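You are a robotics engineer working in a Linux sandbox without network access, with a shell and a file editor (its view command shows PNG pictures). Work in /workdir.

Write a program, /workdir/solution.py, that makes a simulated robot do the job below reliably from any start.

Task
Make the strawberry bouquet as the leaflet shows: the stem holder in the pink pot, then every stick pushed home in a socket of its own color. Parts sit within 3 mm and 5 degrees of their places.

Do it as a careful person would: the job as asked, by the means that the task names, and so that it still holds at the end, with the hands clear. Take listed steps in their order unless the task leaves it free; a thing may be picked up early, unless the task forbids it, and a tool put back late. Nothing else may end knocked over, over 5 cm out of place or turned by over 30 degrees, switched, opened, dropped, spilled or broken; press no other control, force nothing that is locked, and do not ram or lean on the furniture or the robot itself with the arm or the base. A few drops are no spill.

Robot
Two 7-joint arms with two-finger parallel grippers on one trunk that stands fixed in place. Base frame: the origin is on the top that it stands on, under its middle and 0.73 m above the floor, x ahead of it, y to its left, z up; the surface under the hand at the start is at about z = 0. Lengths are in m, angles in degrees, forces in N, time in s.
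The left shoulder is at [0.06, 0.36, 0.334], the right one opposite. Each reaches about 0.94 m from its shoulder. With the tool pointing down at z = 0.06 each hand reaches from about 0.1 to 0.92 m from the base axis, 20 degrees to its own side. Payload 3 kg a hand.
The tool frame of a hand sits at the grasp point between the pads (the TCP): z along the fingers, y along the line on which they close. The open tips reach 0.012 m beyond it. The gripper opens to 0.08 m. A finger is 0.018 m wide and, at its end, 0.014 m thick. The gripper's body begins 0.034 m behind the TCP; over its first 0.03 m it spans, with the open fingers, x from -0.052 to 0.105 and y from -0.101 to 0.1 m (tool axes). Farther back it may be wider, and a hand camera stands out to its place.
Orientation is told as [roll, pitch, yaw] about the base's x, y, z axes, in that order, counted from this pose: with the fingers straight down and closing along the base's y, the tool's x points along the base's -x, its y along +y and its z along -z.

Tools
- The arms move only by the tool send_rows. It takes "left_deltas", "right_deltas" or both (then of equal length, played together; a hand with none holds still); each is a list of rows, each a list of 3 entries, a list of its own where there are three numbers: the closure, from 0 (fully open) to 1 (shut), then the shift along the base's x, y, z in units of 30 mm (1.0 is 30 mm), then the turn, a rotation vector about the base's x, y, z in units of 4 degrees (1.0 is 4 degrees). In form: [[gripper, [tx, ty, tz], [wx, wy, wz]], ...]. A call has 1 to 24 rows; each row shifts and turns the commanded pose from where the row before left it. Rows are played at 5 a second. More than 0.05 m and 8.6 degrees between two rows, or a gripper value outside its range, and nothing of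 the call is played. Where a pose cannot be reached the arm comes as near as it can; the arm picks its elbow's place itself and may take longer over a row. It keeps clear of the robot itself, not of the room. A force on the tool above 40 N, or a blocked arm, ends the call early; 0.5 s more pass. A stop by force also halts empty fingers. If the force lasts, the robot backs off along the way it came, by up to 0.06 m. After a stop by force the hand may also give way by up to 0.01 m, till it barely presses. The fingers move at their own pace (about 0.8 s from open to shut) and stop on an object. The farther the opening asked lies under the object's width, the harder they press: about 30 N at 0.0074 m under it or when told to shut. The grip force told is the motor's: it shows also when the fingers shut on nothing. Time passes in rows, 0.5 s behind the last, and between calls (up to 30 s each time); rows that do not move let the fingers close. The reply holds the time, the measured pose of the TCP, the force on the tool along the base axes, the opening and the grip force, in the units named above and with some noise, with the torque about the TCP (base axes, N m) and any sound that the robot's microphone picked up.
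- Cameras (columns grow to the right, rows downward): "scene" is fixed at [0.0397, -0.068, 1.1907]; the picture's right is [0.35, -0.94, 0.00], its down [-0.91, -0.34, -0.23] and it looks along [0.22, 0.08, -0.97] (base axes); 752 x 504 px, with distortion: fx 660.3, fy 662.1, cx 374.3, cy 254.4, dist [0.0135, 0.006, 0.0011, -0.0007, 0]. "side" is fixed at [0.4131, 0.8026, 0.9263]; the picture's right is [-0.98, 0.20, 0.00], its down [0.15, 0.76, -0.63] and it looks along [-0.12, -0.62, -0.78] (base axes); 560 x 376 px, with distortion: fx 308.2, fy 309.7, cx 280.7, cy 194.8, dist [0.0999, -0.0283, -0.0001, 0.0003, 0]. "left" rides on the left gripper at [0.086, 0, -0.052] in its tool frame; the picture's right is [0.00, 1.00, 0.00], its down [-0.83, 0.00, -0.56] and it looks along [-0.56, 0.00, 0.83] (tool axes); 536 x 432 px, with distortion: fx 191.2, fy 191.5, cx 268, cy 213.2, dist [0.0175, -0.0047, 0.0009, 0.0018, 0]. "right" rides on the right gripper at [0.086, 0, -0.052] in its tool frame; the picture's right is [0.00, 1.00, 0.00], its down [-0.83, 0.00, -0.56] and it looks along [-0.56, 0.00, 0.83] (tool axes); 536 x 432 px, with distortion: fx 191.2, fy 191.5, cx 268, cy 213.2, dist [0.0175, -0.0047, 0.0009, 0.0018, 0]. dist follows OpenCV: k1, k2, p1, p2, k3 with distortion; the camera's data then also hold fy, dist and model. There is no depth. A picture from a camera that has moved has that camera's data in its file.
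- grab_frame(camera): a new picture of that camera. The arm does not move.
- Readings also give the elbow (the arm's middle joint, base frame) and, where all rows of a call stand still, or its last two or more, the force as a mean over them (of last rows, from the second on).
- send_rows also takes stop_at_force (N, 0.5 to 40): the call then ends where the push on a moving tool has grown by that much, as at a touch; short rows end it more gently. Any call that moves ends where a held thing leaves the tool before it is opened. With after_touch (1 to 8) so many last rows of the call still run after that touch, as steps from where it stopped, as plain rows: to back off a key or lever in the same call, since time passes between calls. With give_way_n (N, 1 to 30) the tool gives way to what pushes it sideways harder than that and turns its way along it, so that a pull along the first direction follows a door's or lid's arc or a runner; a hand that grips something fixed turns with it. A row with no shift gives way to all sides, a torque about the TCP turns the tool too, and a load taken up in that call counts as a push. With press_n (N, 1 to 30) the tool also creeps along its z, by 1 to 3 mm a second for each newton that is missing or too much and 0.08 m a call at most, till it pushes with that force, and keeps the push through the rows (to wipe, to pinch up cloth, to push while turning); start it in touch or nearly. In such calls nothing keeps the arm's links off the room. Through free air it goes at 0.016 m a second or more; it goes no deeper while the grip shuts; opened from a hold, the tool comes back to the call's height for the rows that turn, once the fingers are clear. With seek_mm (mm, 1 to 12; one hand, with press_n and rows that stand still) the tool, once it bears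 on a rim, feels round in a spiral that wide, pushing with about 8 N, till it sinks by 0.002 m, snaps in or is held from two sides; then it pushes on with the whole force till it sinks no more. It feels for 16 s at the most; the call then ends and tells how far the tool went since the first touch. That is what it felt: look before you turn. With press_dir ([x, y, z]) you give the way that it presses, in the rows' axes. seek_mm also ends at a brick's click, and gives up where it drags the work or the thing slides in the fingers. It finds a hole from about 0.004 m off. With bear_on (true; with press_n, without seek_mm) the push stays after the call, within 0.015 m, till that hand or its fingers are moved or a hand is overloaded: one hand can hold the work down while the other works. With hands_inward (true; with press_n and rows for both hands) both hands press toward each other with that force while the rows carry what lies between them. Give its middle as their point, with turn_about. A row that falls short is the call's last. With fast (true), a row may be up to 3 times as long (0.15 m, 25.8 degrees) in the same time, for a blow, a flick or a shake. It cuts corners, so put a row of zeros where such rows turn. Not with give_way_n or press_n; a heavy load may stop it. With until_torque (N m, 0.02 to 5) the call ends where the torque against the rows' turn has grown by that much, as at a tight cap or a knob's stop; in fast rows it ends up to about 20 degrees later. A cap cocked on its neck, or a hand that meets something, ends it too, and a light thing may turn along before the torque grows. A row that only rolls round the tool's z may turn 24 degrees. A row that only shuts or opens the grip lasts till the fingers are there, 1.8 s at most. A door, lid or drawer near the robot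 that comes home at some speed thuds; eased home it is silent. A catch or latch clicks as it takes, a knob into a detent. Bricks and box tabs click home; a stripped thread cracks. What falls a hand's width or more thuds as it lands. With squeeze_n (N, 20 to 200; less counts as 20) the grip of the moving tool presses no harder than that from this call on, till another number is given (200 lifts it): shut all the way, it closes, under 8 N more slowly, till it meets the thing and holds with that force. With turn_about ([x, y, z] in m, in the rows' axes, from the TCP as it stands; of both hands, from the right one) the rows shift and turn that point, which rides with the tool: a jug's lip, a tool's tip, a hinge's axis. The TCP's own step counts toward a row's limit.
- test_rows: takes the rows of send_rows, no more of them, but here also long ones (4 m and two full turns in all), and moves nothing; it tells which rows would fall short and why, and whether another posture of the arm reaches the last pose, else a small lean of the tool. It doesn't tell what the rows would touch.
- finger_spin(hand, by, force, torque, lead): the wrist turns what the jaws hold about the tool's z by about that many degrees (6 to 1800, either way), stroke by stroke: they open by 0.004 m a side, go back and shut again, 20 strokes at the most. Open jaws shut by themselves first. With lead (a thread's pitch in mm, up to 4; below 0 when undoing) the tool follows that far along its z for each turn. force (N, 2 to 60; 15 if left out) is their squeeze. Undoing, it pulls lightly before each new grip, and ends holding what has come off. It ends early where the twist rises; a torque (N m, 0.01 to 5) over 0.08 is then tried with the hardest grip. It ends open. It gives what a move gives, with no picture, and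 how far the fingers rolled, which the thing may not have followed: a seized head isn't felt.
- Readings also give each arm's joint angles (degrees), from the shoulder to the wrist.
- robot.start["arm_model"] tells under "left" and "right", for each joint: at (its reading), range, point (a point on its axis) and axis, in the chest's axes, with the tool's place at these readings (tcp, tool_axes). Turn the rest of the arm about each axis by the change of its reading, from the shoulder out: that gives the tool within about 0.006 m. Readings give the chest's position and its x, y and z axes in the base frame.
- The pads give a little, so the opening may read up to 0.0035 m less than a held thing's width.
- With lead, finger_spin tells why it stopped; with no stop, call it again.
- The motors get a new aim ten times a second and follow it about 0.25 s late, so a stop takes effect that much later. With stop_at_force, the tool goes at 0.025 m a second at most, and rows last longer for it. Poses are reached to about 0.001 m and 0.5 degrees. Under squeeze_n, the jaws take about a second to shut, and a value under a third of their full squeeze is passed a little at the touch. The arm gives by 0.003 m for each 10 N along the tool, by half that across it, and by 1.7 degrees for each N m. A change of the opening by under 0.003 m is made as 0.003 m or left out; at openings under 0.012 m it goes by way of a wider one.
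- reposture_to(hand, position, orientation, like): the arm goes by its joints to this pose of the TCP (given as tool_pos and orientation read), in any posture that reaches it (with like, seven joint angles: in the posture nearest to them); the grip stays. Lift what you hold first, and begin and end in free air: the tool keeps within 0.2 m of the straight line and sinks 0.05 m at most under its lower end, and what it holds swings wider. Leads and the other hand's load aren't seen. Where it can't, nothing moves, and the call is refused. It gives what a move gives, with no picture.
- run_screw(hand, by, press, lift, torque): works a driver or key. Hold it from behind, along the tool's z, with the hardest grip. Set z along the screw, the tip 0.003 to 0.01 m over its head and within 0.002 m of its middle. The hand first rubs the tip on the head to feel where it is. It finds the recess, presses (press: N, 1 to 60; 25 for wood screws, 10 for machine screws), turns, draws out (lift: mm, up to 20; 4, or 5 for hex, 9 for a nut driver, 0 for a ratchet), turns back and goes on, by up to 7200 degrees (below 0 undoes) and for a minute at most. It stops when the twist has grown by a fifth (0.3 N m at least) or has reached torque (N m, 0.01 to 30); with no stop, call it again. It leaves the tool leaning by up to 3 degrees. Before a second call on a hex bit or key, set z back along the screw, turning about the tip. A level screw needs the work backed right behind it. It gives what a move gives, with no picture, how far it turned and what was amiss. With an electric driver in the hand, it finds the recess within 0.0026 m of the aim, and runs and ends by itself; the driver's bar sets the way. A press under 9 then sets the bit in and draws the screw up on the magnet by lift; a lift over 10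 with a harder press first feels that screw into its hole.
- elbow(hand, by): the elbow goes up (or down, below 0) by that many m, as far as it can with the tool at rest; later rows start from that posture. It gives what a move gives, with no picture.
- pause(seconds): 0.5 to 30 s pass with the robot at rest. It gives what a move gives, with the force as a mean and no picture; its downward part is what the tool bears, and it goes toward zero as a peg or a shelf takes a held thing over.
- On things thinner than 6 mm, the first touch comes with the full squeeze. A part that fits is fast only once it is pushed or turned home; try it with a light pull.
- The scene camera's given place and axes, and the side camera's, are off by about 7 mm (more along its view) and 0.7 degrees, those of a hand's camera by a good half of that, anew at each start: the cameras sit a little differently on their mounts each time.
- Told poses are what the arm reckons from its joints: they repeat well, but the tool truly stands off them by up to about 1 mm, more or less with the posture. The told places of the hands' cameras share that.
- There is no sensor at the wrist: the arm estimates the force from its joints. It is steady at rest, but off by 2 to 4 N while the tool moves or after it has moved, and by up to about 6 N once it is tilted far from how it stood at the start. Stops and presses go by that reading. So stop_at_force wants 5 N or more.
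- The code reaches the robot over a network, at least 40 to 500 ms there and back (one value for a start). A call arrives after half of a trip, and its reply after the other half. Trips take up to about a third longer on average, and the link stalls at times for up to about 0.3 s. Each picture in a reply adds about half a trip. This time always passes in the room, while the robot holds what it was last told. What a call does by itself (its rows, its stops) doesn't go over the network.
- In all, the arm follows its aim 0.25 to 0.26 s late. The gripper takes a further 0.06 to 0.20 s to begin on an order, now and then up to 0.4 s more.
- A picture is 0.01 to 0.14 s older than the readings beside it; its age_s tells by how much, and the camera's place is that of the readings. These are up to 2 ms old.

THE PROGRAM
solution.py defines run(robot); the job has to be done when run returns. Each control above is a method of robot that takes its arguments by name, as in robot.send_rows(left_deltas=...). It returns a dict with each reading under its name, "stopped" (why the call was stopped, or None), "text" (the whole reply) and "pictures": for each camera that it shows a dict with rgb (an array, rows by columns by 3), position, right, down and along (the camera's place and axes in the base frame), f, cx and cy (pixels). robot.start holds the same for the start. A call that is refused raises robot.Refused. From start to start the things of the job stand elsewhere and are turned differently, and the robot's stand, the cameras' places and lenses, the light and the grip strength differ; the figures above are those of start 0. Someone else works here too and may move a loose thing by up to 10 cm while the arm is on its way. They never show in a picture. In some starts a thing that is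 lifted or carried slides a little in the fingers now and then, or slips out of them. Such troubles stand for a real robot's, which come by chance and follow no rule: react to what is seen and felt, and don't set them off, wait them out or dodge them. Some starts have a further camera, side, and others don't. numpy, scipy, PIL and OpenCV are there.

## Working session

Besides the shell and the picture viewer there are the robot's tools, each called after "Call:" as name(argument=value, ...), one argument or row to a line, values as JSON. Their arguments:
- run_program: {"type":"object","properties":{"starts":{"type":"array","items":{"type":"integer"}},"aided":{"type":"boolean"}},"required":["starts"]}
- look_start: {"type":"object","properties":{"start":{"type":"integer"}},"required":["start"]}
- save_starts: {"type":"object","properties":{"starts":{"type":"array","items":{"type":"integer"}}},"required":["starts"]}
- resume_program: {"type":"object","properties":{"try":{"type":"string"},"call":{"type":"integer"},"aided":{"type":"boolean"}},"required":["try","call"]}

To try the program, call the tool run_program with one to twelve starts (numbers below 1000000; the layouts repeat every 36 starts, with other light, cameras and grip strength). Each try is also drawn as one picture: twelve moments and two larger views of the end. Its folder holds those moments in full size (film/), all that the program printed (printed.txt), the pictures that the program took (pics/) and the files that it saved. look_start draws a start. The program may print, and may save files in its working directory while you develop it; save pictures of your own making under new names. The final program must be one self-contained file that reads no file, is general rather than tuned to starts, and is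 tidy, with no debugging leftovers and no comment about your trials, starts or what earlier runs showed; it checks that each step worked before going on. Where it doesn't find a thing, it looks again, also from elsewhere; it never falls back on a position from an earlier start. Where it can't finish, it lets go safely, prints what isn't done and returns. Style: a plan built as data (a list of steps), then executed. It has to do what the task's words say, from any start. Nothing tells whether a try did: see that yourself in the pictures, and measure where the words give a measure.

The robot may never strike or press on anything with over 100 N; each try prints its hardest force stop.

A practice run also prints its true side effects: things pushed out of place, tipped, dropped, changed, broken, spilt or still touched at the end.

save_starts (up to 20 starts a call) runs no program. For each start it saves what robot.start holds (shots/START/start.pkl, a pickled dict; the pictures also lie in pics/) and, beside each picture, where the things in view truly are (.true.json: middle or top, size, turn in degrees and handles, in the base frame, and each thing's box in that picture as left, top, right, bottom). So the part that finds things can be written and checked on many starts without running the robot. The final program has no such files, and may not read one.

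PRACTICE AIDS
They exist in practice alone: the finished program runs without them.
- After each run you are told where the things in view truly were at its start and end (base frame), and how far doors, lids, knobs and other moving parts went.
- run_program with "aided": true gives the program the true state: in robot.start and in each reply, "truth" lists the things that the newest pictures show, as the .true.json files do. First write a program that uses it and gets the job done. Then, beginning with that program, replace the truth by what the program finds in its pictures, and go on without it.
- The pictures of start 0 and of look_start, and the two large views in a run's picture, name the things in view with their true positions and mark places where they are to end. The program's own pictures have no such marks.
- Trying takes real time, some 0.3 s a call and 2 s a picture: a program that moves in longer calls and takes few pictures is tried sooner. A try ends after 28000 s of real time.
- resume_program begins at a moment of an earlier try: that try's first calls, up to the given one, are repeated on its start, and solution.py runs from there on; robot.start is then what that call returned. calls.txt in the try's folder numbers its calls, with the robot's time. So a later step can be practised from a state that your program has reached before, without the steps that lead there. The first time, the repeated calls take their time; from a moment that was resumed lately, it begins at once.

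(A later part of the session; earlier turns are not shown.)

```bash
cd /workdir && cat src/d_view.py
```

```text
# ---------------------------------------------------------------------------- pictures

# Colours as log-chroma (rose, blue) relative to the table's green, and their spreads.
COLOURS = {"table": (0, 0, 0.035, 0.07), "leaf": (-0.30, -0.35, 0.12, 0.14), "white": (0.18, 0.07, 0.04, 0.06),
           "gold": (0.15, -0.50, 0.055, 0.25), "wood": (0.30, -0.22, 0.04, 0.11), "pink": (0.42, 0.16, 0.07, 0.06),
           "rose": (0.74, 0.28, 0.14, 0.08), "red": (1.25, 0.03, 0.30, 0.14)}
SHADE = {name: index for index, name in enumerate(COLOURS)}
PALETTE = np.array(list(COLOURS.values()), np.float32)


def colour_shares(tones):
    """From (..., rose, blue, log brightness), the likelihood of each of the colours."""
    grain = (1.5 * np.exp(-tones[..., 2:])) ** 2
    misfit = sum((tones[..., i:i + 1] - PALETTE[:, i]) ** 2 / (PALETTE[:, i + 2] ** 2 + grain) for i in (0, 1))
    likely = 1 / (1 + misfit / 6) ** 4
    return likely / (likely.sum(-1, keepdims=True) + 0.01)


def sample(image, pixels):
    """The image between its pixels; zero outside."""
    flat = np.clip(pixels.reshape(-1, 2), -9, 9999).astype(np.float32)
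    rows = np.resize(flat, (len(flat) // 1024 + 1, 1024, 2)) if len(flat) else np.zeros((1, 1, 2), np.float32)
    values = cv2.remap(image, rows, None, cv2.INTER_LINEAR).reshape((-1,) + image.shape[2:])
    return values[:len(flat)].reshape(pixels.shape[:-1] + image.shape[2:])


def ridge(middle, one_side, other_side, shaded=False):
    """How much a spot looks like a pale thin line between its two neighbours; a shaded line may be the darker."""
    one, two = middle - one_side, middle - other_side
    peak = np.where(one * two > 0, np.sign(one) * np.minimum(np.abs(one), np.abs(two)), 0)
    to_white = PALETTE[SHADE["white"], :2] - (one_side + other_side)[..., :2] / 2
    paler = (peak[..., :2] * to_white).sum(-1) / (norm(to_white) + 0.05)
    return np.maximum(np.maximum(peak[..., 2], (-0.5 if shaded else 0.3) * peak[..., 2]) + 3 * paler, 0)


class Camera(Thing):
    """Its frame is the correction to its told place; it also remembers how it shows the table's green."""

    def __init__(self):
        super().__init__(pose(), leeway([3, 3, 6], 0.4))
        self.green = np.array([-0.13, -0.14], np.float32)

    def balance(self, tones):
        some = tones[::4, ::4].reshape(-1, 3)
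        some = some[some[:, 2] > 3.8, :2]
        for _ in range(3):
            near = some[(np.abs(some - self.green) < [0.07, 0.16]).all(1)]
            self.green = ((near.sum(0) + 300 * self.green) / (len(near) + 300)).astype(np.float32)
        tones[..., :2] -= self.green


def camera_frame(picture):
    axes = np.array([picture[key] for key in ("right", "down", "along")]).T
    return pose(picture["position"], Rotation.from_matrix(axes).as_matrix())


class View:
    """A picture, freed of distortion, and where it was taken from."""

    def __init__(self, picture, camera):
        self.camera, self.wobble = camera, Thing(pose(), leeway(0.6, 0.08))
        self.told = camera_frame(picture)
        self.bodies = np.zeros((0, 4))  # balls of the robot and of its load at that moment
        self.shaded = False  # whether shafts may lie in a shadow that misses the ground behind them
        self.focus = np.array([picture["f"], picture.get("fy", picture["f"])])
        self.centre = np.array([picture["cx"], picture["cy"]])
        self.lens = np.array([[self.focus[0], 0, self.centre[0]], [0, self.focus[1], self.centre[1]], [0, 0, 1]])
        rgb = np.asarray(picture["rgb"], np.float32)
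        maps = cv2.initUndistortRectifyMap(self.lens, np.array(picture.get("dist", np.zeros(5)), float), None,
                                           self.lens, rgb.shape[1::-1], cv2.CV_32FC1)
        rgb = cv2.GaussianBlur(cv2.remap(rgb, *maps, cv2.INTER_CUBIC), (0, 0), 0.7)
        red, green, blue = np.moveaxis(np.log(np.maximum(rgb, 0) + 4), -1, 0)
        self.tones = np.dstack([red - green + (blue - green) / 3, blue - green, (red + green + blue) / 3])
        camera.balance(self.tones)
        self.open = cv2.erode(cv2.remap(np.ones(rgb.shape[:2], np.float32), *maps, cv2.INTER_NEAREST),
                              np.ones((5, 5)), borderValue=0)

    @property
    def frame(self):
        return self.told @ self.camera.frame @ self.wobble.frame

    @cached_property
    def shares(self):
        return colour_shares(self.tones)

    @cached_property
    def ridges(self):
        def moved(step):
            return cv2.warpAffine(self.tones, np.column_stack([np.eye(2), step]), self.open.shape[::-1])
        steps = [width * heading(angle)[:2] for width in (3, 6) for angle in np.arange(4) * np.pi / 4]
        strength = np.max([ridge(self.tones, moved(step), moved(-step)) for step in steps], 0)
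        return cv2.GaussianBlur(cv2.dilate(np.minimum(strength / 0.25, 1).astype(np.float32), np.ones((2, 2))), (0, 0), 1)

    def project(self, points):
        """Pixels and depths of points; those behind the camera land far outside the picture."""
        frame = self.frame
        local = (points - frame[:3, 3]) @ frame[:3, :3]
        depth = np.maximum(local[..., 2], 1e-4)
        return local[..., :2] / depth[..., None] * self.focus + self.centre, depth

    def paint(self, mask, points, grow=0):
        """Clears the mask where the convex body spanned by the points is seen."""
        pixels, depth = self.project(points)
        if (depth > 0.01).sum() > 2:
            hull = cv2.convexHull(np.round(pixels[depth > 0.01]).astype(np.int32))
            cv2.fillConvexPoly(mask, hull, 0)
            if grow:
                cv2.polylines(mask, [hull], True, 0, 2 * grow)

    def paint_balls(self, mask, some, grow=0.0):
        octagon = rings([(1, 0)], 8)
        for ball in some[self.project(some[:, :3])[1] > some[:, 3] + 0.01]:
            self.paint(mask, ball[:3] + octagon @ axes_from(ball[:3] - self.frame[:3, 3]).T * (ball[3] + grow) * 1.08)

    def hide_gripper(self, tool, opening):
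        for points in both_fingers(FINGER_CORNERS, opening).reshape(-1, 8, 3):
            self.paint(self.open, place(tool, points), 4)
        self.open[int(self.project(place(tool, np.array([[21, 0, -34]]) * MM))[0][0, 1]) - 8:] = 0

    def relative_to(self, frame):
        """The same picture, with its place told in another frame."""
        twin = copy.copy(self)
        twin.told = invert(frame) @ self.told
        return twin

    def clear_for(self, thing, others):
        """The same picture, less the parts where other balls come before the thing."""
        twin, own = copy.copy(self), thing.balls()
        (pixels, depth), (own_pixels, own_depth) = self.project(others[:, :3]), self.project(own[:, :3])
        apart = (norm(pixels[:, None] - own_pixels) / self.focus[0] - (others[:, 3] / depth)[:, None] - own[:, 3] / own_depth)
        before = ((apart < 0.04) & (depth[:, None] < own_depth)).any(1)
        twin.open = self.open.copy()
        twin.paint_balls(twin.open, others[before], 0.5 * MM)
        return twin


def fuse(views, points, look, masks=None, doubt=0.3):
    """The mean of look(view, pixels) over the views that show the points; near views count more."""
    total, count = 0, doubt
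    for view, mask in zip(views, masks or [view.open for view in views]):
        pixels, _ = view.project(points)
        weight = sample(mask, pixels) / (1 + (norm(points - view.frame[:3, 3]) / 0.45) ** 4)
        values = look(view, pixels)
        weight = weight.reshape(weight.shape + (1,) * (values.ndim - weight.ndim))
        total, count = total + weight * values, count + weight
    return total / count


# ---------------------------------------------------------------------------- fitting things to pictures

def outline(view, thing, solid, spacing=4.0):
    """Points on the solid's outline, in the thing's frame, and the outward normals in the picture."""
    pixels, depth = view.project(place(thing.frame, solid.points))
    if depth.min() < 0.02 or (pixels.min(0) > view.open.shape[::-1]).any() or (pixels.max(0) < 0).any():
        return np.zeros((0, 3)), np.zeros((0, 2))
    hull = cv2.convexHull(pixels.astype(np.float32), returnPoints=False)[:, 0]
    after = np.roll(hull, -1)
    sides = pixels[after] - pixels[hull]
    ends = np.cumsum(norm(sides))
    count = int(np.clip(ends[-1] / spacing, 8, 80))
    along = (np.arange(count) + 0.5) * ends[-1] / count
    side = np.searchsorted(ends, along)
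    share = (1 - (ends[side] - along) / norm(sides)[side])[:, None]
    share = share / depth[after[side], None] / (share / depth[after[side], None] + (1 - share) / depth[hull[side], None])
    points = solid.points[hull[side]] * (1 - share) + solid.points[after[side]] * share
    return points, unit(sides[side])[:, ::-1] * [1, -1]


def best_offsets(strength, steps, reach):
    """Where each row of responses peaks, and how much it is to be trusted."""
    peak = np.argmax(strength * np.exp(-0.5 * (steps / reach) ** 2), 1)
    near = np.abs(steps - steps[peak, None]) < 2.1
    top = (strength * near).max(1, keepdims=True)
    weights = np.maximum(strength - 0.4 * top, 0) * near + 1e-9
    return (weights * steps).sum(1) / weights.sum(1), top[:, 0] ** 2 / (top[:, 0] ** 2 + 0.1 ** 2)


def find_edges(view, pixels, normals, shades, reach):
    """Looks along the normals for the place where the colour ends."""
    steps = np.arange(-int(1.5 * reach) - 4, int(1.5 * reach) + 5.0)
    spots = pixels[:, None] + normals[:, None] * steps[:, None]
    tones = sample(view.tones, spots)
    inside = np.take_along_axis(colour_shares(tones), shades[:, None, None], 2)[..., 0]
    change = norm((tones[:, 4:-2] - tones[:, 2:-4]) * [2.5, 1.5, 0.7])
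    ends = np.maximum(inside[:, :-6] + inside[:, 1:-5] - inside[:, 5:-1] - inside[:, 6:], 0) / 2
    shown = sample(view.open, spots)
    return best_offsets(change * ends * shown[:, :-6] * shown[:, 6:], steps[3:-3], reach)


def shaft_strength(view, spots, sideways):
    tones = sample(view.tones, np.array([spots, spots + sideways, spots - sideways]))
    return ridge(*tones, view.shaded) * sample(view.open, spots)


@dataclass
class Sightings:
    """Points of a thing, and how far off along their normals a picture shows them."""
    points: np.ndarray
    normals: np.ndarray
    offsets: np.ndarray
    trust: np.ndarray
    weight: float = 1.0
    swell: float = 1e-3  # how far all the offsets may be off together


def sight_outlines(view, thing, reach):
    outlines = [outline(view, thing, solid) for solid in thing.solids]
    points, normals = (np.vstack(part) for part in zip(*outlines))
    shades = np.repeat([SHADE[solid.colour] for solid in thing.solids], [len(part) for part, _ in outlines])
    pixels, _ = view.project(place(thing.frame, points))
    per_mm = MM * view.focus[0] / norm(thing.position - view.frame[:3, 3])
    return Sightings(points, normals, *find_edges(view, pixels, normals, shades, reach),
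                     min(1, per_mm ** -2), 0.2 + 0.3 * per_mm)


def sight_shaft(view, stick, reach):
    """Sightings of the shaft's middle line and, where it ends before green, of its tip."""
    points = np.outer(-span(*stick.shaft, 4 * MM), EZ)
    pixels, depth = view.project(place(stick.frame, points))
    length = norm(pixels[-1] - pixels[0])
    if depth.min() < 0.02 or length < 10:
        return []
    along = (pixels[-1] - pixels[0]) / length
    normal = along[::-1] * [1, -1]
    sideways = (1.2 * SHAFT_RADIUS * view.focus[0] / depth + 2)[:, None, None] * normal
    steps = np.arange(-int(1.5 * reach) - 1, int(1.5 * reach) + 1.1, 0.5)
    offsets, trust = best_offsets(shaft_strength(view, pixels[:, None] + normal * steps[:, None], sideways), steps, reach)
    found = [Sightings(points[:-1], np.tile(normal, (len(points) - 1, 1)), offsets[:-1], trust[:-1],
                       min(3, 1.5 * length / len(points)))]
    if not stick.standing:
        steps = np.arange(-int(3 * reach) - 5, int(3 * reach) + 6.0)
        spots = pixels[-1] + along * steps[:, None] + normal * np.median(offsets[-5:-1])
        line = shaft_strength(view, spots, sideways[-1])
        drop = np.maximum(line[2:-4] - line[4:-2], 0) * np.maximum(1 - 2 * line[6:] / (line[:-6] + 1e-6), 0)
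        around = np.array([spots[6:], spots[3:-3] + sideways[-1], spots[3:-3] - sideways[-1]])
        drop *= (colour_shares(sample(view.tones, around))[..., :2].sum(-1) * sample(view.open, around)).min(0)
        found.append(Sightings(points[-1:], along[None], *best_offsets(1.5 * drop[None], steps[3:-3], 2 * reach), 5))
    return found


def sight(view, thing, reach):
    return [sight_outlines(view, thing, reach)] + (sight_shaft(view, thing, reach) if thing.shaft else [])


def support(thing, views, unseen=0.0):
    """The shares of its outline, and of its shaft, that the pictures bear out; unseen where they show too little."""
    found, expected = np.full(2, 4.0 * unseen), np.full(2, 4.0)
    for view in views:
        for part, seen in enumerate(sight(view, thing, 2)[:2]):
            expected[part] += sample(view.open, view.project(place(thing.frame, seen.points))[0]).sum()
            found[part] += seen.trust @ np.exp(-(seen.offsets / (1.2 + seen.swell, 0.8)[part]) ** 2)
    return found / expected


def coloured(stick, view):
    """The share of its head that shows in its colour; a half where the picture shows too little."""
    pixels, _ = view.project(place(stick.frame, stick.core))
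    shown = sample(view.open, pixels)
    return (colour_shares(sample(view.tones, pixels))[:, SHADE[stick.kind.colour]] @ shown + 1) / (shown.sum() + 2)


def evidence(thing, view):
    """From 0 to 1, how well the picture bears out the thing's pose, as far as it shows the place."""
    outline_share, shaft_share = support(thing, [view], unseen=0.5)
    return (2 * outline_share + shaft_share) / 3 * min(1, 2 * coloured(thing, view)) if thing.kind else outline_share


def shows_tip(view, stick):
    return any(tip.trust[0] > 0.4 and abs(tip.offsets[0]) < 1 for tip in sight_shaft(view, stick, 2)[1:])


def nearest_views(views, point, count=9):
    return sorted(views, key=lambda view: norm(view.frame[:3, 3] - point))[:count]


def slopes_of(view, thing, seen):
    """How the sighted points move along their normals with a twist of the thing and of the camera."""
    in_camera = invert(view.frame) @ thing.frame
    local = place(in_camera, seen.points)
    pull = seen.normals * view.focus / local[:, 2:]
    pull = np.column_stack([pull, -(pull * local[:, :2]).sum(1) / local[:, 2]])
    own, lens = pull @ (in_camera @ thing.hinge)[:3, :3], -np.hstack([pull, np.cross(local, pull)])
    levers = place(invert(thing.hinge), seen.points)
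    return {thing: np.hstack([own, np.cross(levers, own)]), view.camera: lens, view.wobble: lens}


def fit(things, views, reaches=(5, 3, 2, 1.5), loose=None, freedom=1.0):
    """Moves the loose ones among things, cameras and wobbles until the outlines match the pictures."""
    loose = list(things) if loose is None else loose
    first = [item.frame for item in loose]
    block = {item: np.arange(6) + 6 * i for i, item in enumerate(loose)}
    stiffness = np.concatenate([item.leeway * freedom for item in loose]) ** -2.0
    twists = np.zeros(len(stiffness))
    for reach in reaches:
        terms = []
        for view, thing in itertools.product(views, things):
            for seen in sight(view, thing, reach):
                if seen.trust.sum() > 0.1:
                    slopes = {item: slope for item, slope in slopes_of(view, thing, seen).items() if item in block}
                    terms.append((np.concatenate([block[item] for item in slopes]), np.hstack(list(slopes.values())),
                                  seen.offsets, seen.trust * seen.weight, seen.swell))
        step = np.zeros(len(twists))
        for scale in (reach, reach / 2, reach / 3):
            matrix, vector = np.diag(stiffness), -stiffness * twists
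            for columns, slope, offsets, trust, swell in terms:
                weight = trust / (1 + ((offsets - slope @ step[columns]) / max(scale, 0.6)) ** 2)
                weighted = (slope - weight @ slope / (weight.sum() + swell ** -2)).T * weight
                matrix[np.ix_(columns, columns)] += weighted @ slope
                vector[columns] += weighted @ offsets
            step = np.linalg.solve(matrix, vector)
        twists += step
        for item, frame in zip(loose, first):
            item.frame = twisted(frame @ item.hinge, twists[block[item]]) @ invert(item.hinge)
```

```bash
cd /workdir && cat src/e_find.py
```

```text
# ---------------------------------------------------------------------------- finding the things

CELL = 4 * MM
FLOOR_PLAN = np.stack(np.meshgrid(np.arange(0, 0.9, CELL), np.arange(-0.9, 0.9, CELL), [0], indexing="ij"), -1)[:, :, 0]


def layer(views, height, colours, masks=None, plan=FLOOR_PLAN):
    """A map of how much the views agree on each of the colours at this height."""
    shades = [SHADE[colour] for colour in colours]
    return fuse(views, plan + EZ * height, lambda view, pixels: sample(view.shares[..., shades], pixels)
                .reshape(pixels.shape[:-1] + (-1,)), masks).astype(np.float32)


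def contrast(image, inside, outside):
    """The image's mean over one stencil less its mean over another, at every place."""
    return cv2.filter2D(image, -1, (inside / inside.sum() - outside / outside.sum()).astype(np.float32),
                        borderType=cv2.BORDER_CONSTANT)


def match(image, stencils, reach, yaws, allowed):
    """Where, and how turned, stencils(x, y) give the most contrast: (contrast, frame)."""
    cells = np.arange(-int(reach / CELL), int(reach / CELL) + 1) * CELL
    x, y = np.meshgrid(cells, cells, indexing="ij")
    best = (-1, None)
    for yaw in yaws:
        scores = contrast(image, *stencils(x * np.cos(yaw) + y * np.sin(yaw), y * np.cos(yaw) - x * np.sin(yaw))) * allowed
        cell = np.unravel_index(np.argmax(scores), scores.shape)
        if scores[cell] > best[0]:
            best = (scores[cell], pose(FLOOR_PLAN[cell], spin(2, yaw)))
    return best


def band(x, y, inner, outer):
    return (np.hypot(x, y) >= inner) & (np.hypot(x, y) < outer)


def green_extent(views):
    """How far the table's green is seen to reach: (right, left, front)."""
    green = cv2.morphologyEx((layer(views, 0, ["table"])[..., 0] > 0.3).astype(np.uint8), cv2.MORPH_OPEN, np.ones((7, 7)))
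    xs, ys = FLOOR_PLAN[green.sum(1) > 12, 0, 0], FLOOR_PLAN[0, green.sum(0) > 12, 1]
    if len(xs) == 0 or len(ys) == 0:
        raise Setback("the table is not in sight")
    return ys.min(), ys.max(), xs.max()


class Table:
    """What is known of the table: the walls to its right and front, and the things on it."""

    def __init__(self, right, left, front):
        self.right, self.left, self.front = right, left, front
        self.pot = self.holder = self.leaflet = None
        self.racks, self.sticks = [], []
        self.middle = np.array([front - 0.745, left - 0.583, 0])  # where the robot's base would stand in front of it
        # The next workplace, to the left, has a tray and a leaflet of its own.
        self.next_door = [make_block(pose([front - 0.505, left + 0.125, 0]), (0.29, 0.22)),
                          make_leaflet(pose([front - 0.228, left + 0.265, 0]))]

    def inside(self, points, margin=0.0):
        return (points[..., 1] > self.right + margin) & (points[..., 1] < self.left - margin) & (points[..., 0] < self.front - margin)

    def fixed_gap(self, points):
        return np.min([points[..., 2], points[..., 1] - self.right, self.front - points[..., 0]], 0)

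    def things(self):
        return [thing for thing in (self.pot, self.holder, self.leaflet) if thing] + self.racks + self.sticks

    def obstacles(self, *ignored):
        return np.vstack([thing.balls() for thing in self.things() + self.next_door if thing not in ignored])

    def unseen(self):
        """A roof over the room that things may take up wherever they stand."""
        foot = self.front - 0.275
        roof = grid(span(0.22, foot - 0.05, 0.02), span(self.right + 0.1, self.left, 0.02), [0.155])
        slope = grid(span(foot, self.front - 0.09, 0.015), span(self.right + 0.2, self.left - 0.2, 0.02), [0])
        bouquet = [stick.position + rings([(0.04, 0.01), (0.08, 0.01)], 16) for stick in self.sticks if stick.socket is not None]
        return balls(np.vstack([roof, slope + np.outer(slope[:, 0] - foot, 1.5 * EZ)] + bouquet), 0.01)

    @property
    def seated(self):
        return (self.holder is not None and norm((self.holder.position - self.pot.position)[:2]) < 8 * MM
                and abs(self.holder.position[2] - HOLDER_SEAT) < 3 * MM)

    def free_sockets(self, kind):
        taken = [stick.socket for stick in self.sticks]
        return [socket for socket, (wanted, _) in enumerate(SOCKETS) if wanted is kind and socket not in taken]

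    def planted(self, kind):
        return kind.count - len(self.free_sockets(kind))

    def waiting(self, kind=None):
        return [stick for stick in self.sticks if stick.socket is None and kind in (None, stick.kind)]

    def bouquet(self, kinds):
        """The sticks of these kinds as they will stand."""
        return [Stick(kind, self.home(socket), socket=socket) for socket, (kind, _) in enumerate(SOCKETS) if kind in kinds]

    def remove(self, thing):
        if thing is self.holder:
            self.holder = None
        else:
            self.sticks.remove(thing)

    def home(self, socket):
        return home_in(self.holder, socket)


def find_furniture(table, views):
    """The pot, the racks and the leaflet."""
    on_table = table.inside(FLOOR_PLAN)
    radius, height = POT_RIM
    score, frame = match(layer(views, height, ["pink"])[..., 0], lambda x, y: (
        band(x, y, radius - 10 * MM, radius), band(x, y, radius + 4 * MM, radius + 14 * MM)), 0.09, [0], on_table)
    if score < 0.12:
        raise Setback("the pot is not in sight")
    table.pot = make_pot(frame)

    wood = layer(views, RACK_HEIGHT, ["wood"])[..., 0]
    for holes in RACK_HOLES:
        def block(x, y):
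            beyond = np.maximum(np.abs(x) - holes[0] * RACK_PITCH / 2, np.abs(y) - holes[1] * RACK_PITCH / 2)
            return beyond < 0, (beyond > 0) & (beyond < 0.02)
        score, frame = match(wood, block, 0.17, np.arange(-90, 90, 3) * DEG, on_table)
        if score < 0.25:
            raise Setback("a rack is not in sight")
        table.racks.append(make_block(frame, np.array(holes) * RACK_PITCH))

    def foot(x, y):
        beyond = np.abs(y) - LEAFLET_WIDTH / 2
        return ((x > -0.008) & (x < 0) & (beyond < 0)) | ((np.abs(x) < 0.02) & (beyond > 0) & (beyond < 0.04)), \
            (x > 0) & (x < 0.03) & (beyond < 0)
    score, frame = match(layer(views, 0, ["table"])[..., 0], foot, 0.26, np.arange(-40, 41, 2) * DEG,
                         table.inside(FLOOR_PLAN, 0.08) & (FLOOR_PLAN[..., 0] > 0.3))
    if score < 0.3:
        raise Setback("the leaflet is not in sight")
    table.leaflet = make_leaflet(frame)


def find_holder(table, views):
    """The holder, on the table or in the pot."""
    _, frame = match(layer(views, 5 * MM, ["leaf"])[..., 0], lambda x, y: (
        band(x, y, 0, HOLDER_RADIUS), band(x, y, HOLDER_RADIUS, 0.07)), 0.075, [0], table.inside(FLOOR_PLAN))
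    spots = np.vstack([place(mouth, np.outer([-4 * MM, -14 * MM], EZ)) for _, mouth in SOCKETS])
    shades = np.repeat([SHADE[kind.socket_colour] for kind, _ in SOCKETS], 2)
    x, y, yaw = grid(span(-6, 6, 3) * MM, span(-6, 6, 3) * MM, np.arange(-45, 45, 2) * DEG).T
    frames = np.vstack([pose(middle + np.outer(x, EX) + np.outer(y, EY), spin(2, yaw))
                        for middle in (frame[:3, 3], table.pot.position + EZ * HOLDER_SEAT)])
    votes = fuse(views, place(frames, spots), lambda view, pixels: sample(view.shares, pixels))
    scores = votes[:, np.arange(len(spots)), shades].mean(1)
    if scores.max() < 0.15:
        raise Setback("the stem holder is not in sight")
    table.holder = make_holder(frames[np.argmax(scores)])


class StickSearch:
    """Finds the sticks one by one, the surest first; what is explained no longer counts as evidence."""

    def __init__(self, table, views, in_hand):
        self.table, self.views, self.in_hand = table, views, in_hand
        self.masks = [view.open.copy() for view in views]
        self.explain(table.pot.position + rings([POT_RIM, (0.05, 0)]))
        for thing in filter(None, (table.leaflet, table.holder)):
            for solid in thing.solids:
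                if solid.colour != "leaf":
                    self.explain(place(thing.frame, solid.points))

    def explain(self, points):
        for view, mask in zip(self.views, self.masks):
            view.paint(mask, points, 1)

    def missing(self, kind):
        return kind.count - sum(thing.kind is kind for thing in self.table.sticks + self.in_hand)

    def head_votes(self, sticks):
        """How much of each stick's head shows in its colour."""
        spots = np.array([place(stick.frame, stick.core) for stick in sticks])
        votes = fuse(self.views, spots, lambda view, pixels: sample(view.shares, pixels), self.masks)
        return votes[np.arange(len(sticks)), :, [SHADE[stick.kind.colour] for stick in sticks]].mean(1)

    def shaft_votes(self, kind, head, axes):
        """How much a shaft shows behind the head, for each direction."""
        spots = head - axes[:, None] * span(28 * MM, kind.length - 4 * MM, 8 * MM)[:, None]
        votes = fuse(nearest_views(self.views, head), spots, lambda view, pixels: sample(view.ridges, pixels))
        return np.sort(votes, 1)[:, :int(0.85 * votes.shape[1])].mean(1)

    def settle(self, stick):
        """The guess, turned and fitted to the pictures."""
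        if stick.kind.flat:
            turned = [Stick(stick.kind, stick.frame @ pose(axes=spin(2, roll)), stick.racked, stick.socket)
                      for roll in np.arange(0, 180, 10) * DEG]
            stick = turned[np.argmax(self.head_votes(turned))]
        fit([stick], nearest_views(self.views, stick.position), (4, 2.5, 1.5))
        return stick

    def standing_guesses(self):
        guesses = [Stick(kind, self.table.home(socket), socket=socket)
                   for socket, (kind, _) in enumerate(SOCKETS) if self.table.seated]
        for rack, holes in zip(self.table.racks, RACK_HOLES):
            feet = grid(*[(np.arange(count) - (count - 1) / 2) * RACK_PITCH for count in holes], [RACK_FLOOR])
            guesses += [Stick(kind, rack.frame @ pose(foot + EZ * kind.length), racked=True)
                        for foot in feet for kind in KINDS]
        return [self.settle(stick) for stick, vote in zip(guesses, self.head_votes(guesses)) if vote > 0.12]

    def loose_guesses(self):
        table, count = self.table, 6000
        near_table = (FLOOR_PLAN[0, :, 1] > table.right) & (FLOOR_PLAN[0, :, 1] < table.left + 0.15)
        plan = FLOOR_PLAN[FLOOR_PLAN[:, 0, 0] < table.front][:, near_table]
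        heights = np.arange(6, 120, 8) * MM
        axes = heading(np.arange(count) * np.pi * (3 - 5 ** 0.5), np.arcsin(np.linspace(-0.65, 1, count)))
        x, y = np.meshgrid(*[np.arange(-8, 9) * CELL] * 2)
        kinds = [kind for kind in KINDS if self.missing(kind)]
        maps = [layer(self.views, height, [kind.colour for kind in kinds], self.masks, plan) for height in heights if kinds]
        for index, kind in enumerate(kinds):
            scores = np.array([contrast(one[..., index], band(x, y, 0, 14 * MM), band(x, y, 0.022, 0.032))
                               + cv2.blur(one[..., index], (5, 5)) for one in maps]) / 2
            peaks = np.argwhere((scores == ndimage.maximum_filter(scores, (5, 7, 7))) & (scores > 0.15))
            for level, row, column in sorted(peaks, key=lambda peak: -scores[tuple(peak)])[:self.missing(kind) + 4]:
                head = plan[row, column] + EZ * heights[level]
                possible = axes[head[2] - axes[:, 2] * kind.length > -6 * MM]
                votes, tried = self.shaft_votes(kind, head, possible), []
                enough = 0.7 * votes.max()
                while len(tried) < 4 and votes.max() > enough:
                    axis = possible[np.argmax(votes)]
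                    votes[possible @ axis > np.cos(12 * DEG)] = 0
                    tried.append(self.settle(Stick(kind, pose(head, axes_from(axis)))))
                yield from tried

    def take_best(self, guesses, needed, wanted=lambda stick: True):
        """Takes over the guesses that the pictures bear out well enough."""
        sharp = {stick: 1 if stick.standing else np.sqrt(support(stick, nearest_views(self.views, stick.position)).prod())
                 for stick in guesses}
        while guesses := [stick for stick in guesses if self.missing(stick.kind) and wanted(stick)
                          and all(norm(stick.position - found.position) > 0.018 for found in self.table.sticks)]:
            scores = self.head_votes(guesses) * [sharp[stick] for stick in guesses]
            if scores.max() < needed:
                return
            best = guesses[np.argmax(scores)]
            self.table.sticks.append(best)
            self.explain(place(best.frame, best.solids[0].points))

    def run(self, earlier):
        """It takes less to believe in as many planted sticks as the earlier table had."""
        standing = self.standing_guesses()
        self.take_best(standing, 0.45)
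        self.take_best(standing, 0.15, lambda stick: not stick.racked and self.table.planted(stick.kind) < earlier.planted(stick.kind))
        self.take_best(list(self.loose_guesses()), 0.12)


def read_table(views, in_hand, earlier):
    """A model of the table from the pictures of a survey; the cameras are trued up on the way."""
    table = Table(*green_extent(views))
    cameras = list({view.camera: None for view in views})
    find_furniture(table, views)
    things = [table.pot, table.leaflet] + table.racks
    fit(things, views, (7, 5, 3, 2), things + cameras)
    if all(thing.kind for thing in in_hand):
        find_holder(table, views)
        fit([table.holder], views, (3, 2, 1.5))
    StickSearch(table, views, in_hand).run(earlier)
    fit(table.things(), views, (2, 1.5), table.things() + cameras + [view.wobble for view in views])
    return table
```

```bash
cd /workdir && cat src/h_plan.py
```

```text
# ---------------------------------------------------------------------------- ways to do things

RUN_UP = 70 * MM  # straight part before a grasp
BACK_OFF = 38 * MM  # straight part after letting go
STAGING = 12 * MM  # height of a stick's tip over its socket where the straight part begins
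LIFT = 0.11
RELEASE = 7 * MM  # how far each finger moves to let go in free air
PLANTING_ANGLES = np.arange(-30, 41, 10) * DEG
HAND_OVER_COST = 3.0
HIDDEN_COST = 1.5  # of a socket that the hand's camera will not see
IMPOSSIBLE = 100.0  # a cost from which on a way is not taken
# A grasp is set by: distance below the head, angle of the tip from the fingers toward the camera, roll round the
# stick, skew of the pads, how far the fingers stop short, how far they stand aside, and their play on either side.
GRASP_UNITS = np.array([MM, DEG, DEG, DEG, MM, MM, MM])
HEAD_LIMITS = np.array([[0, -115, -360, -65, 0, -3, 3.5], [0, 115, 360, 65, 7, 3, 8]]) * GRASP_UNITS
SHAFT_LIMITS = np.array([[32, -150, -360, -15, 0, -5, 4.5], [140, 150, 360, 15, 9, 5, 9]]) * GRASP_UNITS


@dataclass(eq=False)
class Grasps:
    """Tool poses in a thing's frame, one or a stack of them."""
    tool: np.ndarray
    width: np.ndarray
    opening: np.ndarray
    cost: np.ndarray
    settings: np.ndarray

    def __getitem__(self, index):
        return Grasps(*(column[index] for column in vars(self).values()))

    def __add__(self, more):
        return Grasps(*map(np.concatenate, zip(vars(self).values(), vars(more).values())))

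    @property
    def on_head(self):
        return self.settings[..., 0] == 0


@dataclass(eq=False)
class Way:
    """A tool pose that a hand can get to on a straight line from a posture."""
    hand: Hand
    tool: np.ndarray
    posture: np.ndarray
    cost: float
    choice: int
    thing: Thing = None
    grasp: Grasps = None
    exit: list = None
    socket: int = None

    def shift_for(self, seen):
        """How far the grasp has to shift to meet the thing where it is seen."""
        return (seen.frame @ self.grasp.tool)[:3, 3] - self.tool[:3, 3]

    def suits(self, seen):
        return norm(self.shift_for(seen)) < 9 * MM and angle_between(seen.axis, self.thing.axis) < 9 * DEG


def stick_grasps(kind, settings):
    on_head = settings[:, :1] == 0
    settings = np.where(on_head, np.clip(settings, *HEAD_LIMITS), np.clip(settings, *SHAFT_LIMITS))
    below, angle, roll, skew, short, aside, play = settings.T
    on_head = on_head[:, 0]
    np.minimum(below, kind.length - 5 * MM, out=below)
    if kind.flat:
        roll[on_head] = np.round(roll[on_head] / (np.pi / 2)) * np.pi / 2
        skew[on_head & (np.abs(np.sin(roll)) < 0.5)] = 0
    tools = pose(np.outer(-below, EZ), spin(2, roll) @ spin(1, -angle) @ TOOL_DOWN @ spin(2, skew))
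    points = place(invert(tools[on_head]), HEART if kind.flat else BERRY)
    touching = [side * points[..., 1:2] > (side * points[..., 1:2]).max(1, keepdims=True) - MM for side in (1, -1)]
    one, two = ((points * near).sum(1) / near.sum(1) for near in touching)
    middle, width = np.zeros((len(tools), 3)), np.full(len(tools), 2 * SHAFT_RADIUS)
    middle[on_head], width[on_head] = (one + two) / 2, np.ptp(points[..., 1], axis=1)
    cost = ((below - 42 * MM) / 0.04) ** 2 + ((np.abs(angle) - np.pi / 2) / 0.7) ** 2 + (skew / 0.2) ** 2 + 0.3 * (angle < 0)
    cost[on_head] = (angle_between(one - two, EY) / 0.25) ** 4 + np.abs(skew[on_head])
    cost += tight(10 * MM - short + 2 * MM * on_head, 3 * MM) + tight(play - np.abs(aside), 3 * MM) + (aside / 0.008) ** 2
    return Grasps(tools @ pose(middle + np.outer(aside, EY) - np.outer(short, EZ)), width, width + 2 * play, cost, settings)


def rolls_of(kind, step):
    """The turns about its shaft that leave a stick looking the same."""
    return np.arange(0, 360, 180 if kind.flat else step) * DEG


def head_grasps(kind, rolls=None, plays=(5 * MM, 8 * MM)):
    rolls = rolls_of(kind, 15) if rolls is None else rolls
    return stick_grasps(kind, grid([0], PLANTING_ANGLES, rolls, [0], [4 * MM], [0], plays))


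def shaft_grasps(kind):
    return stick_grasps(kind, grid(np.arange(40, kind.length / MM - 8, 15), [-110, -90, -70, 70, 90, 110],
                                   np.arange(0, 360, 15), [0], [2], [0], [9]) * GRASP_UNITS)


def holder_grasps():
    """From above, by the middle socket."""
    turns = np.arange(0, 360, 7.5) * DEG
    return Grasps(pose(EZ * 47 * MM, spin(2, turns) @ TOOL_DOWN), *np.outer([16 * MM, 32 * MM, 0], np.ones(len(turns))),
                  np.zeros((len(turns), 7)))


def clear_of(thing, grasps):
    """Those of the grasps whose open hand comes in without touching the thing."""
    fingers, body = hand_gaps(grasps.tool, grasps.opening, thing.filling, RUN_UP)
    return grasps[(fingers > 0.5 * MM) & (body > 3 * MM)]


def backed(tools, distance=RUN_UP):
    return tools @ pose(-EZ * distance)


def along_path(path, step):
    return np.vstack([np.linspace(a, b, int(norm(b - a) / step) + 2) for a, b in zip([np.zeros(3)] + path, path)])


def tight(gap, scale):
    return 3 * np.minimum(np.exp(np.minimum(-gap / scale, 3)), 2 + np.abs(gap) / scale * 0.5)


def tightness(fingers, body):
    """A cost for small gaps of the fingers and of the gripper's body."""
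    return tight(fingers, 3 * MM) + tight(body, 6 * MM) + IMPOSSIBLE * ((fingers < MM) | (body < 2 * MM))


def cost_of(way):
    return way.cost if way else IMPOSSIBLE


def cheapest(ways):
    return min(ways, key=cost_of, default=None)


def thinned(costs):
    """The possible choices, cheapest first, and ever fewer of the dearer ones."""
    order = np.argsort(costs)[:(costs < IMPOSSIBLE).sum()]
    ranks = np.unique((1.02 ** np.arange(400) - 1) // 0.02).astype(int)
    return order[ranks[ranks < len(order)]]


def exits(thing, others):
    """Ways to take the thing out of its place without moving others: lists of shifts."""
    if thing.kind and thing.standing:
        return [[thing.axis * LIFT]]
    ahead = unit(across(thing.axis, EZ)) if thing.kind else thing.frame[:3, 0]
    ways = [spin(2, turn * DEG) @ ahead for turn in (0, 90, -90, 180, 45, -45, 135, -135)]
    paths = [[EZ * LIFT]] + [[(way + EZ * rise) * length, way * length + EZ * LIFT]
                             for length in (0.02, 0.045, 0.08) for rise in (1, 0.15) for way in ways]
    own = thing.balls()
    near = [some[norm(some[:, :3] - thing.position) < 0.25] for some in (other.balls() for other in others)]
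    trees = [(cKDTree(some[:, :3]), np.append(some[:, 3], 0)) for some in near if len(some)]

    def gap(shifts, tree, radii):
        distance, index = tree.query(own[:, :3] + shifts[:, None], distance_upper_bound=0.06)
        return (distance - radii[index] - own[:, 3]).min()

    allowed = [min(gap(np.zeros((1, 3)), *tree), MM) - 1.5 * MM for tree in trees]
    clear = (path for path in paths if all(gap(along_path(path, 2 * MM), *tree) > least for tree, least in zip(trees, allowed)))
    return list(itertools.islice(clear, 4))


def anyhow(hand, grasps):
    return 0.0


def for_laying_down(hand, grasps):
    """Only a stick that is held from its side can be laid down."""
    return IMPOSSIBLE * (np.abs(np.abs(grasps.settings[:, 1]) - np.pi / 2) > 50 * DEG)


class Planner:
    """Looks for ways on the model of the table, with the idle arm at rest."""

    def __init__(self, table, hands, shunned):
        self.table, self.hands, self.shunned = table, hands, shunned
        self.random = np.random.default_rng(len(shunned))

    def clearance(self, hand, things, held=None):
        idle = self.hands[OTHER[hand.name]].arm
        return Clearance(hand.arm, self.table, things, 0.05, idle.balls(rest_posture(idle), 0.05), held)

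    def best_way(self, hand, clear, tools, costs, moves):
        """The cheapest of the tool poses from which the arm can make moves(choice).

        These are lists of poses; the first list leads, backwards, to where the approach begins.
        """
        for tool in self.shunned:
            costs = costs + 5 * np.exp(-(norm(tools[:, :3, 3] - tool[:3, 3]) / 0.015) ** 2
                                       - ((tools[:, :3, :3] - tool[:3, :3]) ** 2).sum((1, 2)) / 0.4)
        order, best = thinned(costs), None
        for batch in np.array_split(order, len(order) // 30 + 1):
            if len(batch) == 0 or costs[batch[0]] + 0.3 > cost_of(best):
                break
            index, postures, strain = clear.postures_for(tools[batch])
            totals = costs[batch[index]] + 0.6 * strain
            for i in np.argsort(totals)[:40]:
                choice = batch[index[i]]
                if totals[i] > cost_of(best):
                    break
                trails = [hand.arm.follow(postures[i], *move, step=0.02) for move in moves(choice)]
                if trails and all(trail is not None for trail in trails) and clear.links(np.vstack(trails)).min() > -3 * MM:
                    best = Way(hand, tools[choice], trails[0][-1], totals[i], choice)
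        return best

    def pick(self, thing, going_on, others=None):
        """The best way to pick the thing up, or None.  going_on(hand, grasps) is the cost of what follows."""
        others = [other for other in (others or self.table.things()) + self.table.next_door if other is not thing]
        paths, things = exits(thing, others), np.vstack([other.balls() for other in others])
        if not paths:
            return None
        clear = {hand: self.clearance(hand, things) for hand in self.hands.values()}
        room = Clearance(None, self.table, things, 0, np.vstack([hand.arm.foot for hand in clear]))

        def rated(grasps):
            grasps = clear_of(thing, grasps[(thing.frame @ grasps.tool)[:, 2, 2] < -0.25])
            tools = thing.frame @ grasps.tool
            gaps = room.hand(tools, grasps.opening, RUN_UP, grasps.width)
            return replace(grasps, cost=grasps.cost + 0.7 * (1 + tools[:, 2, 2]) + tightness(*gaps))

        def best_of(grasps):
            tools = thing.frame @ grasps.tool

            @cache
            def exit_for(choice):
                return next((path for path in paths if tightness(*room.hand(
                    shifted(tools[choice], along_path(path, 8 * MM)), grasps.width[choice])).max() < IMPOSSIBLE), None)

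            def moves(choice):
                path = exit_for(choice)
                return [[backed(tools[choice])], shifted(tools[choice], np.array(path))] if path else []

            way = cheapest([self.best_way(hand, clear[hand], tools, grasps.cost + going_on(hand, grasps), moves)
                            for hand in clear])
            return way and replace(way, thing=thing, grasp=grasps[way.choice], exit=exit_for(way.choice))

        if not thing.kind:
            return best_of(rated(holder_grasps()))
        grasps = rated(head_grasps(thing.kind) + shaft_grasps(thing.kind))
        found = best_of(grasps)
        if found and found.grasp.cost < 2.5:
            return found
        for limits in (HEAD_LIMITS, SHAFT_LIMITS):
            some = rated(stick_grasps(thing.kind, self.grasps_from_above(thing, limits, 1500)))
            for spread in (0.4, 0.25, 0.15, 0.1):
                luck = self.random.gumbel(0, 8 * spread, len(some.cost))
                seeds = np.repeat(some.settings[np.argsort(some.cost % IMPOSSIBLE - luck)[:80]], 6, 0)
                noise = self.random.normal(0, spread, seeds.shape) * [30, 20, 20, 30, 5, 5, 4] * GRASP_UNITS
                some += rated(stick_grasps(thing.kind, seeds + noise * (limits[0] < limits[1])))
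            grasps += some
        return best_of(grasps)

    def near_pot(self, stick):
        return norm(stick.balls()[:, :2] - self.table.pot.position[:2]).min() < 0.19

    def later(self, stick, kinds, going_on):
        """The cost of picking the stick up when it is the last of its kind, and the bouquet has these kinds."""
        rank = KINDS.index(stick.kind)
        staying = [thing for thing in self.table.things() if not thing.kind or KINDS.index(thing.kind) > rank]
        return cost_of(self.pick(stick, going_on, staying + self.table.bouquet(kinds)))

    def most_pressing(self, things, going_on):
        """The way to pick one of the things that is easy now, or that will only get harder; or None."""
        def rank(way):
            stick = way.thing
            if not (stick.kind and self.near_pot(stick) and len(ways) > 1):
                return way.cost
            return 2 * way.cost - min(self.later(stick, KINDS[:KINDS.index(stick.kind) + 1], going_on), way.cost + 15)
        ways = list(filter(None, (self.pick(thing, going_on) for thing in things)))
        return min(ways, key=rank, default=None)

    def fenced_in(self, kind):
        """The way to pick a stick of a later kind that this kind would put out of reach, or None."""
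        rank = KINDS.index(kind)
        for stick in self.table.waiting():
            if KINDS.index(stick.kind) > rank and self.near_pot(stick):
                later = self.later(stick, KINDS[:rank + 1], anyhow)
                way = self.pick(stick, for_laying_down) if later > 12 else None
                if cost_of(way) < later - 5:
                    return way
        return None

    def blocker(self, things, going_on):
        """The way to pick a stick that lies in the way of one of the things, or None."""
        def distance(stick):
            return min(ball_gap(stick.balls()[None], thing.balls())[0] for thing in things if thing is not stick)

        def frees(stick):
            others = [other for other in self.table.things() if other is not stick]
            return any(self.pick(thing, going_on, others) for thing in things if thing is not stick)

        near = sorted((stick for stick in self.table.waiting() if stick not in things and distance(stick) < 0.1), key=distance)
        for stick in sorted(near[:6], key=lambda stick: not frees(stick)):
            way = self.pick(stick, for_laying_down) or self.pick(stick, anyhow)
            if way:
                return way
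        return None

    def grasps_from_above(self, stick, limits, count):
        """Random settings for grasps that come more or less from above."""
        settings = self.random.uniform(limits[0], np.minimum(limits[1], [stick.kind.length] + [9] * 6), (count, 7))
        up, side = stick.frame[2, :3], self.random.choice([-1, 1], count)
        lean = self.random.normal(0, 1, (2, count)) * self.random.choice([4, 12, 30], (2, count)) * DEG
        settings[:, 1] = side * (np.arccos(up[2]) + lean[0])
        settings[:, 2] = np.arctan2(-side * up[1], -side * up[0]) + lean[1]
        return settings

    def plantings(self, kind, holds, home, things):
        """The tool poses that put a stick home, and for each of the holds the best way of each hand."""
        homes = home @ pose(axes=spin(2, rolls_of(kind, 7.5)))
        rise, opening = home[:3, 2] * (SOCKET_DEPTH + STAGING), kind.thickness + 10 * MM
        mouth = place(home, np.array([[0, 0, SOCKET_DEPTH - kind.length]]))
        clear = {hand: self.clearance(hand, things) for hand in self.hands.values()}
        room = Clearance(None, self.table, things, 0, np.vstack([hand.arm.foot for hand in clear]))
        for hold in holds:
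            tools = homes @ invert(hold)
            costs = tightness(*room.hand(tools, opening, BACK_OFF))
            for share in (0.5, 1):
                gaps = tightness(*room.hand(shifted(tools, rise * share), opening - 8 * MM))
                costs += np.where(gaps < IMPOSSIBLE, 0.2 * gaps, gaps)
            eyes = place(shifted(tools, rise), CAMERA_MOUNT[None, :3, 3])
            sight_lines = mouth + (eyes - mouth) * np.linspace(0.15, 0.8, 12)[:, None]
            costs += HIDDEN_COST * (room.to_points(sight_lines) < 3 * MM)

            def way_for(hand, tools=tools, costs=costs):
                return self.best_way(hand, clear[hand], tools, costs, lambda choice: (
                    [shifted(tools[choice], rise)], [backed(tools[choice], BACK_OFF)]))
            yield way_for

    def plant(self, hand, urgency):
        """The best way to push the held stick home, or None; urgency is a rebate for each socket."""
        ways, things = [], self.table.obstacles()
        for socket in self.table.free_sockets(hand.held.kind):
            way = next(self.plantings(hand.held.kind, [hand.held.frame], self.table.home(socket), things))(hand)
            ways.append(way and replace(way, socket=socket, cost=way.cost - urgency.get(socket, 0)))
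        return cheapest(ways)

    def holder_turn(self):
        """How to turn the holder in the pot, so that its hardest outer socket is as easy as can be."""
        table, outer = copy.copy(self.table), KINDS[-1]
        table.sticks, table.holder = [], make_holder(pose())
        holds = invert(head_grasps(outer, [0], [0]).tool)[::-2]

        def hardness(socket, things, enough):
            least = IMPOSSIBLE
            for way_for, hand in itertools.product(self.plantings(outer, holds, table.home(socket), things), self.hands.values()):
                least = min(least, cost_of(way_for(hand)))
                if least < enough:
                    break
            return least

        worst = {}
        for turn in np.arange(0, 90, 7.5) * DEG:
            table.holder.frame = pose(table.pot.position + EZ * HOLDER_SEAT, spin(2, turn))
            table.sticks = table.bouquet(KINDS[:-1])
            things, limit, worst[turn] = table.obstacles(), min(worst.values(), default=np.inf), 0
            for socket in sorted(table.free_sockets(outer), key=lambda socket: table.home(socket)[0, 3]):
                if worst[turn] < limit:
                    worst[turn] = max(worst[turn], hardness(socket, things, max(worst[turn], 2)))
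        return min(worst, key=worst.get)

    def seat(self, hand, turn):
        """The best way to set the held holder into the pot, or None."""
        seats = pose(self.table.pot.position + EZ * HOLDER_SEAT, spin(2, turn + np.arange(4) * np.pi / 2))
        tools, clear = seats @ invert(hand.held.frame), self.clearance(hand, self.table.obstacles())
        return self.best_way(hand, clear, tools, tightness(*clear.hand(tools, 0.03, RUN_UP)),
                             lambda choice: [[shifted(tools[choice], EZ * RUN_UP)]])

    def lay_down(self, hand, count=6000):
        """The best way to put the held thing on a free spot of the table, or None."""
        table, thing, uniform = self.table, hand.held, self.random.uniform
        spots = table.middle + uniform([0.17, -0.46, 0], [0.46, 0.5, 0], (count, 3))
        lean = uniform(78, 102, count) * DEG if thing.kind else np.zeros(count)
        tools = pose(spots, spin(2, uniform(0, 7, count)) @ spin(1, lean) @ spin(2, uniform(0, 7, count))) @ invert(thing.frame)
        tools = tools[tools[:, 2, 2] < -0.55][:1200]
        if len(tools) == 0:
            return None
        load, fingers = place_balls(tools, thing.balls()), place(tools, both_fingers(FINGER_CORNERS, hand.opening))
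        lowest = np.minimum((load[..., 2] - load[..., 3]).min(1), fingers[..., 2].min(1) - MM)
        tools = shifted(tools, np.outer(MM - lowest, EZ))
        load, middles = place_balls(tools, thing.balls()), (tools @ thing.frame)[:, :3, 3]
        clear = self.clearance(hand, table.obstacles())
        room, from_pot = clear.to_things(load), norm(load[..., :2] - table.pot.position[:2]).min(1)
        costs = (middles[:, 2] / (4 * MM) + 2 * tools[:, 2, 2] + tight(room - 0.02, 0.012) + IMPOSSIBLE * (room < 4 * MM)
                 + tight(from_pot - 0.17, 0.02) + tight(ball_gap(load, np.vstack([clear.bulky, hand.arm.foot])) - 0.04, 0.02)
                 + tightness(np.ones(len(tools)), clear.hand(tools, hand.opening + 0.014, RUN_UP)[1]))
        return self.best_way(hand, clear, tools, costs, lambda choice: (
            [shifted(tools[choice], EZ * RUN_UP)], [backed(tools[choice], BACK_OFF)]))

    def hand_over(self, giver, going_on, count=5000):
        """The best ways for the giver and for the other hand to meet, or None."""
        taker, stick, random = self.hands[OTHER[giver.name]], giver.held, self.random
        grasps = clear_of(stick, head_grasps(stick.kind, plays=[8 * MM]) + shaft_grasps(stick.kind))
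        takes = stick.frame @ grasps.tool
        swept = place_balls(backed(pose(), np.array([[0], [0.025], [0.05]])), hand_balls(giver.opening + 2 * RELEASE))
        gaps = hand_gaps(takes, grasps.opening, np.vstack([hand_balls(giver.opening), *swept]), RUN_UP, grasps.width)
        costs = (grasps.cost + going_on(taker, grasps) + tightness(gaps[0] - MM, gaps[1] - 4 * MM) + 0.5 * takes[:, 2, 0])
        choices = random.choice(np.argsort(costs)[:60], count)
        choices = choices[costs[choices] < IMPOSSIBLE]
        gives = pose(axes=Rotation.from_quat(random.normal(size=(len(choices), 4))).as_matrix())
        meetings = self.table.middle * [1, 0.5, 0] + random.uniform([0.32, -0.12, 0.26], [0.5, 0.12, 0.4], (len(choices), 3))
        gives = shifted(gives, meetings - (gives @ stick.frame)[:, :3, 3])
        tools = {giver: gives, taker: gives @ takes[choices]}
        costs = costs[choices] + sum(2 * (1 - tools[hand][:, :3, 2] @ unit([0.2, -hand.arm.shoulder[1], -0.4] * np.array([0.4, 1, 1])))
                                     for hand in tools)
        some = np.argsort(costs)[:400]
        things, postures, clear = self.table.obstacles(), {}, {}
        for hand in tools:
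            clear[hand] = self.clearance(hand, things, stick.balls() if hand is giver else None)
            gap = np.min([*clear[hand].hand(tools[hand][some], 0.05, RUN_UP), clear[hand].load(tools[hand][some])], 0)
            some = some[gap > 0.02]
            index, found, strain = clear[hand].postures_for(tools[hand][some], most=1)
            order = np.argsort(-strain)
            postures[hand] = dict(zip(some[index[order]], zip(found[order], strain[order])))
            some = some[np.unique(index)]
        totals = {i: costs[i] + 0.6 * sum(postures[hand][i][1] for hand in tools) for i in some}
        for i in sorted(totals, key=totals.get):
            trails = {hand: hand.arm.follow(postures[hand][i][0], backed(tools[hand][i]), step=0.02) for hand in tools}
            if any(trail is None or clear[hand].links(trail).min() < 0 for hand, trail in trails.items()):
                continue
            if all(ball_gap(hand.arm.link_balls(hand.arm.frames(trails[hand])),
                            other.arm.balls(trails[other][0], 0.05)).min() > 0.02 for hand, other in (tools, list(tools)[::-1])):
                return (Way(giver, tools[giver][i], trails[giver][0], totals[i], i),
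                        Way(taker, tools[taker][i], trails[taker][-1], totals[i], i, grasp=grasps[choices[i]]))
        return None


class Outlook:
    """What it will cost to get a stick of one kind home, by the hand that has it and by how it holds it."""

    def __init__(self, planner, kind):
        table, hands = planner.table, list(planner.hands.values())
        holds, things = invert(head_grasps(kind, [0], [0]).tool), table.obstacles()
        sockets = table.free_sockets(kind)
        costs = np.array([[[cost_of(way_for(hand)) for hand in hands]
                           for way_for in planner.plantings(kind, holds, table.home(socket), things)] for socket in sockets])
        # The hardest sockets come first, while they have the fewest neighbours.
        rebates = 1.5 * np.minimum(costs.min((1, 2)), 12)
        costs = np.where(costs < IMPOSSIBLE, costs - rebates[:, None, None], 2 * IMPOSSIBLE).min(0)
        self.kind, self.possible = kind, costs.min() < IMPOSSIBLE
        self.urgency = dict(zip(sockets, rebates + costs.min()))
        self.direct = {hand.name: costs[:, i] - costs.min() for i, hand in enumerate(hands)}

    def handing_on(self, hand, on_head):
        """The cost if the stick has to change hands first."""
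        own, other = self.direct[hand.name].min(), self.direct[OTHER[hand.name]].min()
        return np.minimum(own + 2 * HAND_OVER_COST, other + np.where(on_head, 3, 1) * HAND_OVER_COST)

    def going_on(self, hand, grasps):
        _, angle, roll, skew = grasps.settings.T[:4]
        straight = grasps.on_head & (np.abs(skew) < 12 * DEG) & (np.abs(np.sin(roll)) * self.kind.flat < 0.5)
        direct = np.interp(angle * 0.999, PLANTING_ANGLES, self.direct[hand.name], IMPOSSIBLE, IMPOSSIBLE)
        return np.minimum(np.where(straight, direct, IMPOSSIBLE), self.handing_on(hand, grasps.on_head))
```

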